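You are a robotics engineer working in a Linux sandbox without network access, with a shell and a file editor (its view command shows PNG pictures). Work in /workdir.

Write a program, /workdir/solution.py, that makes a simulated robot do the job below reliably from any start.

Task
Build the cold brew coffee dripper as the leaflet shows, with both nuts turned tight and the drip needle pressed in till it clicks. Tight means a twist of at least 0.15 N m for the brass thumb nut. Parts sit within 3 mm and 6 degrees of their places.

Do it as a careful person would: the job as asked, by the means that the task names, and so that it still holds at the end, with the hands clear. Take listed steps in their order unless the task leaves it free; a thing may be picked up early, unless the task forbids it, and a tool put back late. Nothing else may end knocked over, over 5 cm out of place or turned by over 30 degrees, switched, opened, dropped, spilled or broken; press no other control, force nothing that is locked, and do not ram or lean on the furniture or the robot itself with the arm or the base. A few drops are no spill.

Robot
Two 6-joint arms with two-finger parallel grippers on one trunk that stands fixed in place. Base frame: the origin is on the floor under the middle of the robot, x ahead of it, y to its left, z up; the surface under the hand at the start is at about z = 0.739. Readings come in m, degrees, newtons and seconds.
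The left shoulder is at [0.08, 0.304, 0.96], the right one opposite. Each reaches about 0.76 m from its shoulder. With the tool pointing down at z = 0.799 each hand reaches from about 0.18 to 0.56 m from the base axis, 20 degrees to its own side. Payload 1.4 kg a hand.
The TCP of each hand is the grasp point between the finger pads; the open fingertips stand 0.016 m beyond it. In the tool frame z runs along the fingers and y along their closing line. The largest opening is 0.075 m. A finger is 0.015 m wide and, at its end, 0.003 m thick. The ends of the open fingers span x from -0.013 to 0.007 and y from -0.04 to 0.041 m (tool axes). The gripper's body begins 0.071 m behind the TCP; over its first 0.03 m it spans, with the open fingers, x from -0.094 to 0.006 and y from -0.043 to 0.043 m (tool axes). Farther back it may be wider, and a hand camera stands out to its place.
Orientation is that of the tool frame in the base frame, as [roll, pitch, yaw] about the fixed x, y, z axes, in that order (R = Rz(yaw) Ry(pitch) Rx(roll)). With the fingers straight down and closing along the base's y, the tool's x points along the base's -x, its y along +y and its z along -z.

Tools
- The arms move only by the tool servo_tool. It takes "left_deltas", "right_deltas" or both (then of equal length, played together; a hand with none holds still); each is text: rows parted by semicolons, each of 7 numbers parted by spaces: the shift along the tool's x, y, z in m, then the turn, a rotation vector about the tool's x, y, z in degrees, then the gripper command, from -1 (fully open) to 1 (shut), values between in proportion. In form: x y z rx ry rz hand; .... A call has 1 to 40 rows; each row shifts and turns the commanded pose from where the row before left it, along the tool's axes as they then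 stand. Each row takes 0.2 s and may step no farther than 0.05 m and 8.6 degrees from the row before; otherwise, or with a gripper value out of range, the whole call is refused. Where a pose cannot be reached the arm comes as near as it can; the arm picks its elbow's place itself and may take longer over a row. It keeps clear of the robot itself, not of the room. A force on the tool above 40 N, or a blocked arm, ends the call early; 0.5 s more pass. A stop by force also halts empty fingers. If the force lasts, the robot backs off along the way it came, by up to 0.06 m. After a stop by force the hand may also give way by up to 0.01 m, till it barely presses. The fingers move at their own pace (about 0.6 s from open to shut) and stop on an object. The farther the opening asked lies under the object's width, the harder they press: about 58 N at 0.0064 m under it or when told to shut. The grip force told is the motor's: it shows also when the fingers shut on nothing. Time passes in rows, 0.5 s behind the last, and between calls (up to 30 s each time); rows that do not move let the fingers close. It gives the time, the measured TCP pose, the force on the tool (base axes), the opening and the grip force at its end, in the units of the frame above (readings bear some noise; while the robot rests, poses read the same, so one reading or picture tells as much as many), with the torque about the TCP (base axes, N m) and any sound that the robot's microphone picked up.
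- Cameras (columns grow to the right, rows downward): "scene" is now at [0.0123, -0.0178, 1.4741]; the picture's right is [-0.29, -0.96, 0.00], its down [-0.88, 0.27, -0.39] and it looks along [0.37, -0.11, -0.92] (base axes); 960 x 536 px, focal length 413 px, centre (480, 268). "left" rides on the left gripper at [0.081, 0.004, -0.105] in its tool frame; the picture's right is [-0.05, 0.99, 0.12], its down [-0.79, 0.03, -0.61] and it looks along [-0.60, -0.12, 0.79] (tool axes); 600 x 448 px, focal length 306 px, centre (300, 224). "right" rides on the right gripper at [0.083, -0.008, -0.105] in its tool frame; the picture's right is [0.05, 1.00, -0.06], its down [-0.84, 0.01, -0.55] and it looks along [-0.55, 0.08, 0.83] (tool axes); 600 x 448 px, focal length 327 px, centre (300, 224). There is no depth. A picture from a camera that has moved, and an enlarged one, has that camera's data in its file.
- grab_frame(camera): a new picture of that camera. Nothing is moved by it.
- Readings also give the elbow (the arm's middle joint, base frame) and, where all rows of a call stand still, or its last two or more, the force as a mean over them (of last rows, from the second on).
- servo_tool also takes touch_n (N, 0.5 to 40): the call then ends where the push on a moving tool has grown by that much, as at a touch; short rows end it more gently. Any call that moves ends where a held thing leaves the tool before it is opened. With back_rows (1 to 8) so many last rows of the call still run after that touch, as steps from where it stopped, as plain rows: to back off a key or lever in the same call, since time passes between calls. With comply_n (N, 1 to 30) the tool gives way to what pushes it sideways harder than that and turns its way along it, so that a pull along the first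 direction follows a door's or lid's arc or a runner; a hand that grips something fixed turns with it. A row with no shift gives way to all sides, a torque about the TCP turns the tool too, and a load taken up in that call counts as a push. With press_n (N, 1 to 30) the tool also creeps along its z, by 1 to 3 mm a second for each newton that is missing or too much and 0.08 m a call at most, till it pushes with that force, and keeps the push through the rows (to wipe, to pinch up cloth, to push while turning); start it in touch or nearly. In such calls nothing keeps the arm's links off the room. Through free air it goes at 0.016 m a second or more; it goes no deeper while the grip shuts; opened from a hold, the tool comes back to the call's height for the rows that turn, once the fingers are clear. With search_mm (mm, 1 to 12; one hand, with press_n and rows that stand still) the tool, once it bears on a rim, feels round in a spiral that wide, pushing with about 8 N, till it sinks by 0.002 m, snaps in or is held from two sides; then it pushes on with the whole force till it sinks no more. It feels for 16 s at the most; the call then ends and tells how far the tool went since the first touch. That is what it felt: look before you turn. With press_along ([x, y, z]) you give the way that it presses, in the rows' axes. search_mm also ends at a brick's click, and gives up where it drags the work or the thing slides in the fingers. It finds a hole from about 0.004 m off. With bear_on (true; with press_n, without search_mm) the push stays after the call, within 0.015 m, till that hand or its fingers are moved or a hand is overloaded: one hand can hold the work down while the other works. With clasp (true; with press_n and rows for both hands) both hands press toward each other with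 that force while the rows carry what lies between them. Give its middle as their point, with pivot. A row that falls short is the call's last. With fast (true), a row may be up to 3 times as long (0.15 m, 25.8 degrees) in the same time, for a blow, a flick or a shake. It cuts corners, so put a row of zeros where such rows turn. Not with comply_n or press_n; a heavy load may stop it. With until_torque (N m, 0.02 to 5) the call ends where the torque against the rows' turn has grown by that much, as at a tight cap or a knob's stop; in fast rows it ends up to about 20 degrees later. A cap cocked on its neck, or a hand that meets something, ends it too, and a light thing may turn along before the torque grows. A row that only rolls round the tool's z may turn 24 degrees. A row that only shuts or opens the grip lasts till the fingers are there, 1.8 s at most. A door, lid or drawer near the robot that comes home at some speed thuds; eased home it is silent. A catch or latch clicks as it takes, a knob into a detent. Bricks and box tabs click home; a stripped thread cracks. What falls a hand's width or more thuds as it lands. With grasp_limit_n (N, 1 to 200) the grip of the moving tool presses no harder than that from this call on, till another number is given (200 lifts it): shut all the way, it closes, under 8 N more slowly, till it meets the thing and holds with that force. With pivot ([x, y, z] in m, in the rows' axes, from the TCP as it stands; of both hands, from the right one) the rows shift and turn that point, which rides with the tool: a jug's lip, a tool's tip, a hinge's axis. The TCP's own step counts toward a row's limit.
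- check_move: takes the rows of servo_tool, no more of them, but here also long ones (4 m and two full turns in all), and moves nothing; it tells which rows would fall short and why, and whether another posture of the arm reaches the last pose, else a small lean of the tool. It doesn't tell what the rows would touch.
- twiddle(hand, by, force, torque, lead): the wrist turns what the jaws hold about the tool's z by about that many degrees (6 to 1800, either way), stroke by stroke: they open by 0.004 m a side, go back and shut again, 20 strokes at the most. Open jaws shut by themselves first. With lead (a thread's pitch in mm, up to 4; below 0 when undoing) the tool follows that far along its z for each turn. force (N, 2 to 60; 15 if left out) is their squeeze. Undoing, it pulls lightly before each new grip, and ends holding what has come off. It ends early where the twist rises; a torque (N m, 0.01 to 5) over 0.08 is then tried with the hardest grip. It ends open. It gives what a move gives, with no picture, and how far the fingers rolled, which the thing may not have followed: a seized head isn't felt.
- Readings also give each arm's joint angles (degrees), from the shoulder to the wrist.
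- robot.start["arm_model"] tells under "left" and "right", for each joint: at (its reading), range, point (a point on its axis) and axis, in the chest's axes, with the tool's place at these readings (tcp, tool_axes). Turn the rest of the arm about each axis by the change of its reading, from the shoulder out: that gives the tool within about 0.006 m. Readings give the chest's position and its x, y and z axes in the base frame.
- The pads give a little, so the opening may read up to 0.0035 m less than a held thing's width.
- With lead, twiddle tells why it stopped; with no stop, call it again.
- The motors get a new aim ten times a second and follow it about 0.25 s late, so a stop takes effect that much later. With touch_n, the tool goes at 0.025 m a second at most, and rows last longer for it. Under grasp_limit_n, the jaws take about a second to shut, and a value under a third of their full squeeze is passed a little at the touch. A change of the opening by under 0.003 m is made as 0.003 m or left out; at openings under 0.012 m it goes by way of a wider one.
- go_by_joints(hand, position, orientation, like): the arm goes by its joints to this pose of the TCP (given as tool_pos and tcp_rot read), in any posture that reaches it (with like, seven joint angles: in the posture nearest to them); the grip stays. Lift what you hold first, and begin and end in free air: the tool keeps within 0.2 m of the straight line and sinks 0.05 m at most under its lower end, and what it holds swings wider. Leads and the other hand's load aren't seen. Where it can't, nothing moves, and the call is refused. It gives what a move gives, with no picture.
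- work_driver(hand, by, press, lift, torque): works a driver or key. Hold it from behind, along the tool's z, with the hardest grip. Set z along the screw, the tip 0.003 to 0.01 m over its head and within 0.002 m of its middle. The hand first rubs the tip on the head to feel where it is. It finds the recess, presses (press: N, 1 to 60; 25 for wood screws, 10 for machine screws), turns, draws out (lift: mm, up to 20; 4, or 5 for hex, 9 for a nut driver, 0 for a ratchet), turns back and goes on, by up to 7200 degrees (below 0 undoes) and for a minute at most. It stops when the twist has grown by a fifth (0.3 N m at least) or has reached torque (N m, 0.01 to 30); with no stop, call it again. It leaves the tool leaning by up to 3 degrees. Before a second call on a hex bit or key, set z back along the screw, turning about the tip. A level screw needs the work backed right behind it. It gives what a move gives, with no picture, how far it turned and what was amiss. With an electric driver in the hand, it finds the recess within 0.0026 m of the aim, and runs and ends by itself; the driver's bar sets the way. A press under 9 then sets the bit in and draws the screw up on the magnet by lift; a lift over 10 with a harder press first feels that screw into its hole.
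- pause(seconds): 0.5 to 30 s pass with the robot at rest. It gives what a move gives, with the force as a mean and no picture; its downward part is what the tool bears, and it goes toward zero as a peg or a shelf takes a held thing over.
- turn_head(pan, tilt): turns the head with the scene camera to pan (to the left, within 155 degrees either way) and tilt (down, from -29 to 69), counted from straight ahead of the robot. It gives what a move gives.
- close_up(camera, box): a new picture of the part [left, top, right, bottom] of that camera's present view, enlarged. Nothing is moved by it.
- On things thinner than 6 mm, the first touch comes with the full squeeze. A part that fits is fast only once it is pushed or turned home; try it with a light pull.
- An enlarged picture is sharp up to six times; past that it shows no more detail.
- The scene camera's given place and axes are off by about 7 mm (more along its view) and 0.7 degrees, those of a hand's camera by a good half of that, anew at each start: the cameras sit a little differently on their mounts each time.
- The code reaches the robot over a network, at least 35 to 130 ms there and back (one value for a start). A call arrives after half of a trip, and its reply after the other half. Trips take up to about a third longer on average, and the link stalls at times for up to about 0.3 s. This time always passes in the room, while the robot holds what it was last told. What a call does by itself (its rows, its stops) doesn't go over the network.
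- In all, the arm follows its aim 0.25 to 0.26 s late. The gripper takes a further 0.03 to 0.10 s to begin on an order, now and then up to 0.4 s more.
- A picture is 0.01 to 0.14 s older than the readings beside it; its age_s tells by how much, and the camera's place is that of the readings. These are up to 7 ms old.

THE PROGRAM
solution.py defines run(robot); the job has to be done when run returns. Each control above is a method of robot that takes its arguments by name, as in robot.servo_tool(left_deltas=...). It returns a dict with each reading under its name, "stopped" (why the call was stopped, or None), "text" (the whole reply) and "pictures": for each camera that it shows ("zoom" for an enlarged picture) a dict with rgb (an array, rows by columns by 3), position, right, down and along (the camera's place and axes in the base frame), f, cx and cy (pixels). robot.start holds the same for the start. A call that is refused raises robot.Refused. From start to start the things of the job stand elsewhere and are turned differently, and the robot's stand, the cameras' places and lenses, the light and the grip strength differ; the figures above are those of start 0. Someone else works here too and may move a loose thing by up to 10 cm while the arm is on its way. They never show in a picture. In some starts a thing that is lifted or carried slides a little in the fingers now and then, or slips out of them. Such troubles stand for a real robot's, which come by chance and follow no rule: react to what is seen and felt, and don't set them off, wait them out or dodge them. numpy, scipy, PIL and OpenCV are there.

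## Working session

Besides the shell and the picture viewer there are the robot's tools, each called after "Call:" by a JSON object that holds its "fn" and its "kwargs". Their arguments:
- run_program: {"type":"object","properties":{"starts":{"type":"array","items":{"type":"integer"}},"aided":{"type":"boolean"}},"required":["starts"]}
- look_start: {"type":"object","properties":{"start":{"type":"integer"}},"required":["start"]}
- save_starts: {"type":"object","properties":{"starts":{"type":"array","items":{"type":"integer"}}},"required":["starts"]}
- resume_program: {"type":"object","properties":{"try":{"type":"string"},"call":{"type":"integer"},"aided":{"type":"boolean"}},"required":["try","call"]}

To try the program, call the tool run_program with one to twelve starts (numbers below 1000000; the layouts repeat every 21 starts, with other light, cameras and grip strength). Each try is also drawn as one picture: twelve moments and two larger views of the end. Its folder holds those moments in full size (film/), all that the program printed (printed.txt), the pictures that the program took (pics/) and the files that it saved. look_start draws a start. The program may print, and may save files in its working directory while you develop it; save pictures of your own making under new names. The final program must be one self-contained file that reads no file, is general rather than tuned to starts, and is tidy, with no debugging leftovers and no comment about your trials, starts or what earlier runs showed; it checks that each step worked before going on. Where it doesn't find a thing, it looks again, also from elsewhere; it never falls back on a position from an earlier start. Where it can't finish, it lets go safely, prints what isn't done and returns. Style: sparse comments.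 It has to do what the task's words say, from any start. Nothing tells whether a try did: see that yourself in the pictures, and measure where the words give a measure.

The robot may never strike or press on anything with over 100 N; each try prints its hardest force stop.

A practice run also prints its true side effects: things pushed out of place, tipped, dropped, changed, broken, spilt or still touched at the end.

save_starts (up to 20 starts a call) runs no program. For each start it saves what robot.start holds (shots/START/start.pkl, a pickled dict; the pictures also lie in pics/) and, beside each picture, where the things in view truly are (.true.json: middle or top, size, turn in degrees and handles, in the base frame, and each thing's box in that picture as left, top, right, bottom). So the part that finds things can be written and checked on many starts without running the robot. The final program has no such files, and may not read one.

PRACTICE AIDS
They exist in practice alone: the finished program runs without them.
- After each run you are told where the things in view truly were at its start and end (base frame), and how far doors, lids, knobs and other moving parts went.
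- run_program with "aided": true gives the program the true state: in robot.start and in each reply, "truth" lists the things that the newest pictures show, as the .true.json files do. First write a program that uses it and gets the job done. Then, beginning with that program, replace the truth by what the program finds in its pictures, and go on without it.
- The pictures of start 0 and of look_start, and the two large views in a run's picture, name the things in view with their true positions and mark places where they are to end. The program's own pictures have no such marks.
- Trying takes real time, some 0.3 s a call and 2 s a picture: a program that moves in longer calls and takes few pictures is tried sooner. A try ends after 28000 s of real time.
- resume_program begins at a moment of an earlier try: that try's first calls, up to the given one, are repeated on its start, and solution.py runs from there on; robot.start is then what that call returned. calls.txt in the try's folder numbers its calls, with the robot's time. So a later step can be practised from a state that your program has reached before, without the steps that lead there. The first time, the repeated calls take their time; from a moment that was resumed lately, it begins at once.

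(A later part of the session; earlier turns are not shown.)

```bash
cd /workdir && ls && wc -l src/*.py exp/*.py tools/* 2>/dev/null | tail -80
```

```text
exp
pics
runs
shots
solution.py
src
start0
tools
      36 exp/cal1.py
      37 exp/cal2.py
      24 exp/cal3.py
      30 exp/cal4.py
      23 exp/col.py
      18 exp/collect.py
      29 exp/det.py
      26 exp/detall.py
      17 exp/drift.py
      30 exp/feas.py
      42 exp/fing.py
      16 exp/ghost.py
      17 exp/jl.py
      20 exp/leaf.py
      88 exp/lib0.py
       9 exp/main.py
      26 exp/mkw.py
      47 exp/mock.py
      22 exp/nutfit.py
      18 exp/ov0.py
      64 exp/prof.py
      29 exp/prof2.py
      20 exp/rect.py
      12 exp/show.py
      33 exp/stiff.py
      12 exp/stiff2.py
       8 exp/sv.py
      10 exp/sv2.py
      13 exp/t.py
     133 tools/col_105.pkl
     138 tools/col_106.pkl
     135 tools/col_107.pkl
     138 tools/col_108.pkl
     135 tools/col_109.pkl
     134 tools/col_110.pkl
     134 tools/col_111.pkl
     136 tools/col_112.pkl
     140 tools/col_113.pkl
     135 tools/col_114.pkl
     138 tools/col_115.pkl
     137 tools/col_116.pkl
     140 tools/col_117.pkl
     134 tools/col_118.pkl
     137 tools/col_119.pkl
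     138 tools/col_120.pkl
     134 tools/col_121.pkl
     138 tools/col_122.pkl
     129 tools/col_123.pkl
     136 tools/col_124.pkl
     134 tools/col_125.pkl
      10 tools/ed.py
       1 tools/env.sh
      24 tools/k0.py
      39 tools/lay.py
     187 tools/layouts.pkl
      14 tools/mont.py
       0 tools/old
       3 tools/s.sh
    1356 tools/world_0.pkl
    1358 tools/world_1.pkl
    1374 tools/world_10.pkl
    1364 tools/world_11.pkl
    1372 tools/world_12.pkl
    1393 tools/world_13.pkl
    1379 tools/world_14.pkl
    1355 tools/world_15.pkl
    1389 tools/world_16.pkl
    1374 tools/world_17.pkl
    1390 tools/world_18.pkl
    1388 tools/world_19.pkl
    1357 tools/world_2.pkl
    1381 tools/world_20.pkl
    1352 tools/world_3.pkl
    1372 tools/world_4.pkl
    1375 tools/world_5.pkl
    1346 tools/world_6.pkl
    1352 tools/world_7.pkl
    1349 tools/world_8.pkl
    1394 tools/world_9.pkl
   35162 total
```

```bash
cd /workdir && cat src/a_geom.py src/b_kin.py
```

```text
from collections import namedtuple
from contextlib import suppress
from copy import copy
from functools import cached_property, lru_cache, partial
from itertools import combinations, islice

import cv2
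import numpy as np
from scipy.spatial import ConvexHull

UP = np.array([0.0, 0.0, 1.0])
DEG = np.pi / 180
MM = 0.001


# ---------------------------------------------------------------- geometry

def unit(v):
    return v / (np.linalg.norm(v, axis=-1, keepdims=True) + 1e-12)


def norm(v):
    return float(np.linalg.norm(v))


def rot(vec):
    return cv2.Rodrigues(np.asarray(vec, float))[0]


def rotvec(R):
    w = np.array([R[2, 1] - R[1, 2], R[0, 2] - R[2, 0], R[1, 0] - R[0, 1]]) / 2
    sin, cos = norm(w), (np.trace(R) - 1) / 2
    if cos < -0.99:
        return cv2.Rodrigues(np.ascontiguousarray(R))[0].ravel()
    return w * (np.arctan2(sin, cos) / sin if sin > 1e-9 else 1.0)


def about(k, a):
    i, j = (k + 1) % 3, (k + 2) % 3
    R = np.zeros(np.shape(a) + (3, 3))
    R[..., k, k], R[..., i, i], R[..., j, i] = 1, np.cos(a), np.sin(a)
    R[..., j, j], R[..., i, j] = R[..., i, i], -R[..., j, i]
    return R


rx, ry, rz = (partial(about, k) for k in range(3))


def frame(p=(0, 0, 0), R=np.eye(3)):
    p = np.asarray(p, float)
    T = np.zeros((p.shape[:-1] or R.shape[:-2]) + (4, 4))
    T[..., :3, :3], T[..., :3, 3], T[..., 3, 3] = R, p, 1
    return T


def inv(T):
    return frame(-T[:3, :3].T @ T[:3, 3], T[:3, :3].T)


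def apply(T, P):
    return np.asarray(P, float) @ T[:3, :3].T + T[:3, 3]


def shifted(T, d):
    return frame(T[..., :3, 3] + d, T[..., :3, :3])


def raised(T, h):
    return shifted(T, UP * h)


def blend(A, B, t):
    turn = rotvec(A[:3, :3].T @ B[:3, :3])
    return frame(A[:3, 3] + t * (B[:3, 3] - A[:3, 3]), A[:3, :3] @ rot(t * turn))


def gap_between(A, B):
    return norm(A[:3, 3] - B[:3, 3]), norm(rotvec(A[:3, :3].T @ B[:3, :3]))


def wrap(a, period=2 * np.pi):
    return (a + period / 2) % period - period / 2


def yaw_of(T):
    return float(np.arctan2(T[1, 0], T[0, 0]))


def tilt_of(T):
    return float(np.arccos(np.clip(T[2, 2], -1, 1)))


def heading(a):
    return np.array([np.cos(a), np.sin(a), 0.0])


def twist(v):
    return frame(v[:3], rot(v[3:6]))


def scaled(s):
    return np.diag([s, s, s, 1.0])


def note(*a):  # DEV
    import dev  # DEV
    dev.note(*a)  # DEV
from a_geom import *


# ---------------------------------------------------------------- kinematics

SIDE = {'left': 1, 'right': -1}
TOOL_DOWN = np.diag([-1.0, 1.0, -1.0])
WRIST_TO_TCP = np.array([0.044, 0.0, 0.1663])
UPPER_ARM, FOREARM, FOREARM_RISE = 0.264, np.hypot(0.245, 0.06), np.arctan2(0.06, 0.245)
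JOINT_LOW = np.array([-140, -88, 15, -88, -88, -118]) * DEG
JOINT_HIGH = np.array([140, 118, 175, 88, 88, 118]) * DEG


def shoulder(hand):
    return np.array([0.06, 0.3 * SIDE[hand], 0.96])


def bearing(hand, p):
    d = np.asarray(p)[:2] - shoulder(hand)[:2]
    return float(np.arctan2(d[1], d[0]))


def tool_axes(yaw, lean):
    """Fingers leaning from straight down toward the heading `yaw`, closing line level."""
    return rz(yaw) @ ry(-lean) @ TOOL_DOWN


def chain(hand, q):
    """Tool pose, and a point on and the direction of each joint's axis; q may be a stack of postures."""
    q = np.moveaxis(q, -1, 0)
    Z = rz(q[0])
    lift = shoulder(hand) + 0.02 * Z[..., 0]
    elbow = lift + UPPER_ARM * (Z @ ry(q[1]))[..., 2]
    bend = elbow + Z @ ry(q[1] + q[2] - np.pi / 2) @ (0.245, 0, 0.06)
    B = Z @ ry(q[1] + q[2] + q[3] - np.pi)
    wrist = bend - 0.074 * B[..., 2]
    R = B @ rx(q[4]) @ rz(q[5]) @ TOOL_DOWN
    points = np.stack([lift - 0.02 * Z[..., 0], lift, elbow, bend, wrist, wrist], -2)
    axes = np.stack([Z[..., 2], Z[..., 1], Z[..., 1], Z[..., 1], B[..., 0], -R[..., 2]], -2)
    return frame(wrist + R @ WRIST_TO_TCP, R), points, axes


def forward(hand, q):
    return chain(hand, q)[0]


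def inverse(hand, T):
    """Elbow-up joint angles; out of reach, they lie beyond the joints' ends."""
    R = T[..., :3, :3]
    x, y, z = np.moveaxis(T[..., :3, 3] - R @ WRIST_TO_TCP - shoulder(hand), -1, 0)
    q1 = np.arctan2(y, x)
    M = rz(-q1) @ R @ TOOL_DOWN
    pitch = np.arctan2(M[..., 0, 2], M[..., 2, 2])
    q5 = -np.arcsin(np.clip(M[..., 1, 2], -1, 1))
    q6 = np.arctan2(M[..., 1, 0], M[..., 1, 1])
    out = np.hypot(x, y) - 0.02 + 0.074 * np.sin(pitch)
    up = z + 0.074 * np.cos(pitch)
    cos = (out ** 2 + up ** 2 - UPPER_ARM ** 2 - FOREARM ** 2) / (2 * UPPER_ARM * FOREARM)
    fold = np.arccos(np.clip(cos, -1, 1))
    q2 = np.arctan2(out, up) - np.arctan2(FOREARM * np.sin(fold), UPPER_ARM + FOREARM * np.cos(fold))
    q3 = fold + FOREARM_RISE
    return np.stack([q1, q2, q3, pitch + np.pi - q2 - q3, q5, q6], -1)


def leeway(q):
    """How far the joints are from their ends; a nearly straight elbow counts threefold."""
    return np.min(np.minimum((q - JOINT_LOW) / (1, 1, 3, 1, 1, 1), JOINT_HIGH - q), -1)
```

```bash
cd /workdir && cat src/c_shapes.py src/c_body.py
```

```text
from b_kin import *


# ---------------------------------------------------------------- shapes

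SLACK = 0.05 * MM


class Wall:
    """A convex outline, scaled along an upward profile of (size, height) corners in mm."""

    def __init__(self, outline, profile, centre=(0, 0), sharp=False):
        self.round = outline is None
        if self.round:
            a = np.arange(48) * np.pi / 24
            outline = np.c_[np.cos(a), np.sin(a)]
        self.outline = np.asarray(outline, float)
        self.profile = np.array(profile, float) * MM
        self.centre = np.array(centre, float) * MM
        self.sharp = sharp
        self.sides = np.roll(self.outline, -1, 0) - self.outline
        self.normals = unit(self.sides[:, ::-1] * (1, -1))
        self.offsets = np.sum(self.normals * self.outline, 1)

    def sizes_at(self, z):
        for (a, z0), (b, z1) in zip(self.profile, self.profile[1:]):
            if z0 < z < z1:
                return a, b
        return None

    def loop(self, size, z, step):
        ends = np.cumsum(np.linalg.norm(self.sides, axis=1))
        count = 4 * max(6, int(ends[-1] * size / step / 4))
        at = (np.arange(count) + 0.5) * ends[-1] / count
        k = np.searchsorted(ends, at)
        along = unit(self.sides[k])
        xy = (self.outline[k] + self.sides[k] - along * (ends[k] - at)[:, None]) * size + self.centre
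        return np.c_[xy, np.full(count, z), along, np.zeros(count)]

    def uprights(self, eye, step):
        """Upright edges: a sharp outline's corners, or else the two contours seen from the eye."""
        found = []
        to_eye = eye[:2] - self.centre
        for (a, z0), (b, z1) in zip(self.profile, self.profile[1:]):
            if z1 - z0 < 2.5 * MM:
                continue
            if self.sharp:
                spots = self.outline
            elif self.round:
                cos = (a + (b - a) * (eye[2] - z0) / (z1 - z0)) / (norm(to_eye) + 1e-9)
                if abs(cos) > 0.97:
                    continue
                angles = np.arctan2(to_eye[1], to_eye[0]) + np.arccos(cos) * np.array([-1, 1])
                spots = np.c_[np.cos(angles), np.sin(angles)]
            else:
                facing = self.normals @ to_eye > self.offsets * a
                spots = self.outline[facing != np.roll(facing, 1)]
            count = max(2, int((z1 - z0) / step))
            t = (np.arange(count)[:, None] + 0.5) / count
            for spot in spots:
                low, high = np.r_[spot * a + self.centre, z0], np.r_[spot * b + self.centre, z1]
                found.append(np.c_[low + t * (high - low), np.tile(unit(high - low), (count, 1))])
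        return found

    def outside(self, xy, size):
        """Signed distance of points from the outline."""
        if self.round:
            return np.linalg.norm(xy - self.centre, axis=-1) - size
        return np.max((xy - self.centre) @ self.normals.T - self.offsets * size, -1)

    def clip(self, start, way, size):
        """The stretch of each line that runs inside the outline."""
        start = start - self.centre
        if not self.round:
            return clip_planes(start, way, self.normals, self.offsets * size - SLACK)
        a, b = np.sum(way * way, 1) + 1e-15, np.sum(start * way, 1)
        root = b * b - a * (np.sum(start * start, 1) - (size - SLACK) ** 2)
        half = np.where(root > 0, np.sqrt(np.abs(root)), -1.0)
        return (-b - half) / a, (-b + half) / a


def clip_planes(start, way, normals, offsets):
    rate = way @ normals.T
    rate[np.abs(rate) < 1e-12] = 1e-12
    t = (offsets - start @ normals.T) / rate
    return np.where(rate < 0, t, -np.inf).max(1), np.where(rate > 0, t, np.inf).min(1)


class Piece:
    """One outer wall less the walls of its holes."""

    def __init__(self, outer, *holes, clear=False, rings=(), step=2 * MM):
        self.outer, self.clear, self.step = outer, clear, step
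        self.walls = (outer,) + holes
        loops = [w.loop(size, z, step) for w in self.walls for size, z in w.profile]
        loops += [outer.loop(outer.profile[-1, 0], z * MM, 2 * step) for z in rings]
        self.loops = np.vstack(loops)
        self.corners = np.vstack([np.c_[outer.outline * size + outer.centre, np.full(len(outer.outline), z)]
                                  for size, z in outer.profile])
        levels = np.unique(np.concatenate([w.profile[:, 1] for w in self.walls]))
        self.slabs = []
        for z0, z1 in zip(levels, levels[1:]):
            z = (z0 + z1) / 2
            self.slabs.append((z0, z1, outer.sizes_at(z), [(h, h.sizes_at(z)) for h in holes if h.sizes_at(z)]))

    def edges(self, eye):
        return np.vstack([self.loops] + [e for w in self.walls for e in w.uprights(eye, self.step)])

    def hides(self, P, eye):
        hidden = np.zeros(len(P), bool)
        way = eye - P
        way[np.abs(way[:, 2]) < 1e-9, 2] = 1e-9
        for z0, z1, sizes, holes in () if self.clear else self.slabs:
            ta, tb = (z0 + SLACK - P[:, 2]) / way[:, 2], (z1 - SLACK - P[:, 2]) / way[:, 2]
            t0, t1 = self.outer.clip(P[:, :2], way[:, :2], min(sizes))
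            t0 = np.maximum(np.maximum(t0, np.minimum(ta, tb)), 0)
            t1 = np.minimum(np.minimum(t1, np.maximum(ta, tb)), 1)
            k = np.flatnonzero((t1 > t0) & ~hidden)
            for hole, widths in holes:
                if len(k):
                    ends = [hole.outside(P[k, :2] + t[k, None] * way[k, :2], max(widths)) for t in (t0, t1)]
                    k = k[np.maximum(*ends) > SLACK]
            hidden[k] = True
        return hidden

    def distance(self, P):
        nearest = np.full(len(P), np.inf)
        for z0, z1, sizes, holes in self.slabs:
            aside = self.outer.outside(P[:, :2], max(sizes))
            for hole, widths in holes:
                aside = np.maximum(aside, -hole.outside(P[:, :2], min(widths)))
            above = np.maximum(z0 - P[:, 2], P[:, 2] - z1)
            nearest = np.minimum(nearest, np.where((aside > 0) & (above > 0), np.hypot(aside, above), np.maximum(aside, above)))
        return nearest


class Domed(Piece):
    """A cylinder with a rounded top, of which only the contour shows."""

    def __init__(self, radius, side, height):
        super().__init__(turned((radius, 0), (radius, side), (0.7 * radius, height)), step=1.5 * MM)
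        self.centre, self.axes = UP * side * MM, np.array([radius, radius, height - side]) * MM

    def edges(self, eye):
        edges, to_eye = super().edges(eye), (eye - self.centre) / self.axes
        across = unit(np.cross(to_eye, UP))
        axes, a = np.array([across, np.cross(across, unit(to_eye))]), np.linspace(0.1, np.pi - 0.1, 22)
        contour = to_eye / (to_eye @ to_eye) + np.c_[np.cos(a), np.sin(a)] @ axes
        along = unit(np.c_[-np.sin(a), np.cos(a)] @ axes * self.axes)
        return np.vstack([edges[edges[:, 2] < self.centre[2] - SLACK], np.c_[self.centre + contour * self.axes, along]])

    def hides(self, P, eye):
        return super().hides(P, eye) & ((P[:, 2] < self.centre[2]) | (np.linalg.norm((P - self.centre) / self.axes, axis=1) > 1.1))


class Solid:
    """The convex hull of corners in mm, with those of its edges that show well."""

    def __init__(self, corners, lines=()):
        self.corners = np.array(corners, float) * MM
        planes = np.unique(ConvexHull(self.corners).equations.round(7), axis=0)
        self.normals, self.offsets = planes[:, :3], -planes[:, 3]
        rows = [np.zeros((0, 6))]
        for a, b, count in lines:
            a, b, t = np.multiply(a, MM), np.multiply(b, MM), (np.arange(count)[:, None] + 0.5) / count
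            rows.append(np.c_[a + t * (b - a), np.tile(unit(b - a), (count, 1))])
        self.lines = np.vstack(rows)

    def edges(self, eye):
        return self.lines

    def hides(self, P, eye):
        t0, t1 = clip_planes(P, eye - P, self.normals, self.offsets - SLACK)
        return np.minimum(t1, 1) > np.maximum(t0, 0)

    def distance(self, P):
        return np.max(P @ self.normals.T - self.offsets, 1)


class Balls:
    def __init__(self, balls):
        self.centres, self.radii = balls[:, :3], balls[:, 3]
        self.corners = np.vstack([self.centres + np.outer(self.radii, 1.8 * d) for d in np.r_[np.eye(3), -np.eye(3)]])

    def hides(self, P, eye):
        way, to = P - eye, self.centres - eye
        length = np.linalg.norm(way, axis=1, keepdims=True)
        along = way @ to.T / length
        return np.any((np.sum(to * to, 1) - along ** 2 < self.radii ** 2) & (along > 0) & (along < length), 1)

    def distance(self, P):
        return np.min(np.linalg.norm(P[:, None] - self.centres, axis=2) - self.radii, 1)


class Shape:
    """A union of pieces, with its origin in the middle of its foot."""

    def __init__(self, *pieces):
        self.pieces = pieces
        self.corners = np.vstack([p.corners for p in pieces])
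        self.low, self.high = self.corners.min(0), self.corners.max(0)
        self.height = self.high[2]
        self.radius = np.linalg.norm(self.corners[:, :2], axis=1).max()
        self.middle = (self.low + self.high) / 2
        self.reach = np.linalg.norm(self.corners - self.middle, axis=1).max()

    def edges(self, eye):
        """Rows of point and direction along every edge."""
        return np.vstack([p.edges(eye) for p in self.pieces])

    def hides(self, P, eye):
        way, to = unit(P - eye), self.middle - eye
        near = np.flatnonzero(to @ to - (way @ to) ** 2 < self.reach ** 2)
        hidden = np.zeros(len(P), bool)
        for piece in self.pieces if len(near) else ():
            hidden[near] |= piece.hides(P[near], eye)
        return hidden

    def distance(self, P):
        return np.min([p.distance(P) for p in self.pieces], 0)

    @cached_property
    def skin(self):
        """Points spread over the surface."""
        counts = np.minimum(np.ceil((self.high - self.low) / (1.5 * MM)).astype(int) + 1, 70)
        axes = [np.linspace(a, b, n) for a, b, n in zip(self.low, self.high, counts)]
        P = np.stack(np.meshgrid(*axes), -1).reshape(-1, 3)
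        P = P[np.random.default_rng(0).permutation(len(P))[:30000]]
        inner = np.all([self.distance(P + d * 1.6 * MM) < 1e-6 for d in np.r_[np.eye(3), -np.eye(3)]], 0)
        P = np.vstack([self.corners, P[(self.distance(P) < 1e-6) & ~inner]])
        return P[np.unique(np.round(P / (10 * MM)), axis=0, return_index=True)[1]]


def turned(*profile):
    return Wall(None, profile)


def square(*profile, x=0):
    return Wall([(1, -1), (1, 1), (-1, 1), (-1, -1)], profile, (x, 0), sharp=True)


def block(length, width, height, y=0):
    outline = np.array([(1, -1), (1, 1), (-1, 1), (-1, -1)]) * (length / 2, width / 2)
    return Piece(Wall(outline, [(1, 0), (1, height)], (0, y), sharp=True), step=4 * MM)


def plate(discs, height, facets):
    a = np.arange(facets) * 2 * np.pi / facets
    points = np.vstack([np.c_[x + r * np.cos(a), y + r * np.sin(a)] for x, y, r in discs])
    return Wall(points[ConvexHull(points).vertices], [(1, 0), (1, height)])


SPAN = 72
SHAPES = {
    'base': Shape(Piece(plate([(x, y, 14) for x in (-86, 86) for y in (-48, 48)], 26, 16),
                        turned((30.5, 12), (30.5, 25), (31.5, 26)),
                        *[square((6.3, 12), (6.3, 25), (7.3, 26), x=x) for x in (-SPAN, SPAN)], step=3 * MM)),
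    'shelf': Shape(Piece(plate([(0, 0, 36), (SPAN, 0, 17), (-SPAN, 0, 17)], 10, 24),
                         turned((22.5, 0), (22.5, 9), (23.5, 10)),
                         *[square((6.4, 0), (6.4, 9), (7.4, 10), x=x) for x in (-SPAN, SPAN)], step=3 * MM)),
    'cup': Shape(Piece(turned((29, 0), (30, 1), (30, 31.8)), turned((26.6, 4), (26.6, 31), (27.6, 31.8)))),
    'beaker': Shape(Piece(turned((24.2, 0), (26, 2), (26, 84.7)), turned((23, 4), (23, 84.7)),
                          clear=True, rings=(35, 47, 59, 71))),
    'funnel': Shape(Piece(turned((20.4, 0), (22.4, 2), (22.4, 8), (28, 8), (28, 22.7)),
                          turned((2.7, 0), (2.7, 3), (19.2, 3), (19.2, 11), (25, 15), (25.3, 22.7)))),
    'long': Shape(Piece(square((5, 0), (6, 1), (6, 13), (11, 13), (11, 132), (6, 132), (6, 154), (5, 155)), step=3 * MM)),
    'amber': Shape(Piece(turned((20.2, 0), (22, 2), (22, 28), (27, 28), (27, 62.7)),
                         turned((18.8, 4), (18.8, 31), (24, 34), (24, 62.7)), clear=True)),
    'filter': Shape(Piece(turned((17, 0), (18, 1), (18, 4), (2, 4), (2, 37), (6, 39), (6, 49), (5, 50)))),
    'dish': Shape(Piece(turned((22, 0), (23.4, 1.5), (23.4, 6), (28, 6), (28, 17.7)),
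                        turned((20.3, 2.6), (20.3, 9), (25.6, 12), (25.6, 17.7)))),
    'short': Shape(Piece(square((11, 0), (11, 70), (6, 70), (6, 77.5), (5, 78.7))),
                   Piece(turned((3, 78.7), (3, 89), (2, 90)))),
    'nut': Shape(Domed(12.2, 10.5, 16)),
    'flask': Shape(Piece(turned((20.2, 0), (22, 2), (22, 22), (30, 22), (30, 76.6)),
                         turned((19, 3), (19, 25), (27, 28), (27, 76.6)), clear=True, rings=(35.7, 46, 56.5, 67)),
                   Piece(turned((7.8, 3), (7.8, 16)), turned((3, 3), (3, 12), (6, 16)))),
    'needle': Shape(Piece(turned((1.5, 0), (3, 2), (3, 80.5), (6.3, 80.5), (6.3, 98), (4.4, 100)))),
    'lid': Shape(Piece(turned((24.8, 0), (26.4, 1.6), (26.4, 6), (30, 6), (30, 15), (29, 16)),
                       turned((9.2, 0), (7.7, 1.4), (7.7, 16)))),
    'rack': Shape(block(220, 60, 18.8)),
    'rest': Shape(block(184, 10.5, 15.5, -40), block(184, 10.5, 15.5, 40), block(10.5, 69.5, 6)),
    'leaflet': Shape(Solid([(x, y, z) for y in (-226, 226) for x, z in ((-2, 0), (156, 274), (175, 0))])),
}
from c_shapes import *


# ---------------------------------------------------------------- the robot's own body

OPEN = 0.075
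FINGER_FRONT = 5.3
# Sections of a finger in mm: z, x of its back edge, y of its inner and of its outer face.
FINGER = np.array([(16, -7, 0, 3.2), (2, -19.3, 0, 5.8), (-10, -30.2, 0.3, 8), (-21.6, -40.8, 1, 12.5),
                   (-39.7, -60, 2.2, 19.7), (-54, -96, 3.2, 24.5), (-64, -96, 3.5, 24.5)])
FINGER_LINES = [((5.3, 3.4, 15.2), (5.4, 7.9, -10.2), 14), ((5.4, 7.9, -10.2), (6.1, 22.8, -47.5), 16),
                ((-7.7, 0.4, 14.8), (-16.7, 0.3, 4.8), 4), ((-16.7, 0.3, 4.8), (-44.4, 2.2, -25.5), 16),
                ((5.5, 0.6, 16.3), (5.6, 1.8, 16.4), 3), ((4, 3.8, -52.8), (-12, 3.8, -52.8), 6)]
CROSSBAR = ((7.3, -30, -63.9), (6.1, -15, -62.6), 8)


def finger_shape(side):
    def section(z, back, inner, outer):
        return [(x, side * y, z) for x in (FINGER_FRONT + 0.7, back - 0.7) for y in (inner - 0.3, outer + 0.7)]
    return Shape(*[Solid(section(*FINGER[a]) + section(*FINGER[b])) for a, b in ((0, 2), (2, 4), (4, 5), (5, 6))])


def finger_outline(hand, gap):
    """The edges of both fingers that the hand's own camera sees."""
    lines = []
    for side in (-1, 1):
        for a, b, count in FINGER_LINES + [CROSSBAR] * (side == SIDE[hand]):
            lines.append((*[(x, side * (y + gap / 2 / MM), z) for x, y, z in (a, b)], count))
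    return Shape(Solid(CARRIAGE.corners / MM - (0, 0, 10), lines))


FINGERS = {side: finger_shape(side) for side in (-1, 1)}
CARRIAGE = Shape(Solid([(x, y, z) for x in (-94, 6) for y in (-62, 62) for z in (-92, -63)]))


@lru_cache(None)
def hand_balls(gap_mm):
    """Centres and radii of balls that fill the gripper, in the tool frame."""
    balls = []
    for z in (15, 11, 6, 0, -7, -15, -24, -34, -44, -55):
        back, inner, outer = (np.interp(-z, -FINGER[:, 0], FINGER[:, k]) for k in (1, 2, 3))
        r = (outer - inner) / 2
        for x in np.linspace(FINGER_FRONT - r, back + r, 2 + int((FINGER_FRONT - back - 2 * r) / max(6, 1.3 * r))):
            balls += [(x, side * (gap_mm / 2 + inner + r), z, r) for side in (-1, 1)]
    balls += [(x, y, -78, 16) for x in (-80, -56, -32, -8) for y in (-36, -12, 12, 36)]
    balls += [(-44, 0, z, 31) for z in (-110, -140, -170, -195)] + [(-70, 0, -102, 22)]
    return np.array(balls) * MM


FINGER_BALLS, LINK_BALLS = len(hand_balls(0)) - 21, 12


def camera_balls(mount):
    """Balls that fill a hand camera and its stalk, in the tool frame."""
    housing = mount[:3, 3] - 0.028 * mount[:3, 2]
    stalk = np.linspace((-0.012, 0, -0.127), housing, 10)[:-1]
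    return np.vstack([np.c_[stalk, np.full(len(stalk), 0.008)], np.r_[housing, 0.02]])


def with_radii(centres, radii):
    return np.concatenate([centres, np.broadcast_to(radii, centres.shape[:-1])[..., None]], -1)


def link_balls(points, axes):
    """Balls that fill the wrist, the forearm and the upper arm."""
    lift, elbow, bend, wrist = np.moveaxis(points, -2, 0)[1:5]
    centres = np.stack([wrist + 0.06 * axes[..., 4, :], (bend + wrist) / 2 + 0.04 * axes[..., 4, :],
                        *np.linspace(bend, elbow, 7), *np.linspace(elbow, lift, 6)[1:4]], -2)
    return with_radii(centres, np.r_[0.038, 0.04, np.full(10, 0.046)])


def moved_balls(T, balls):
    return with_radii(balls[:, :3] @ np.swapaxes(T[..., :3, :3], -1, -2) + T[..., None, :3, 3], balls[:, 3])
```

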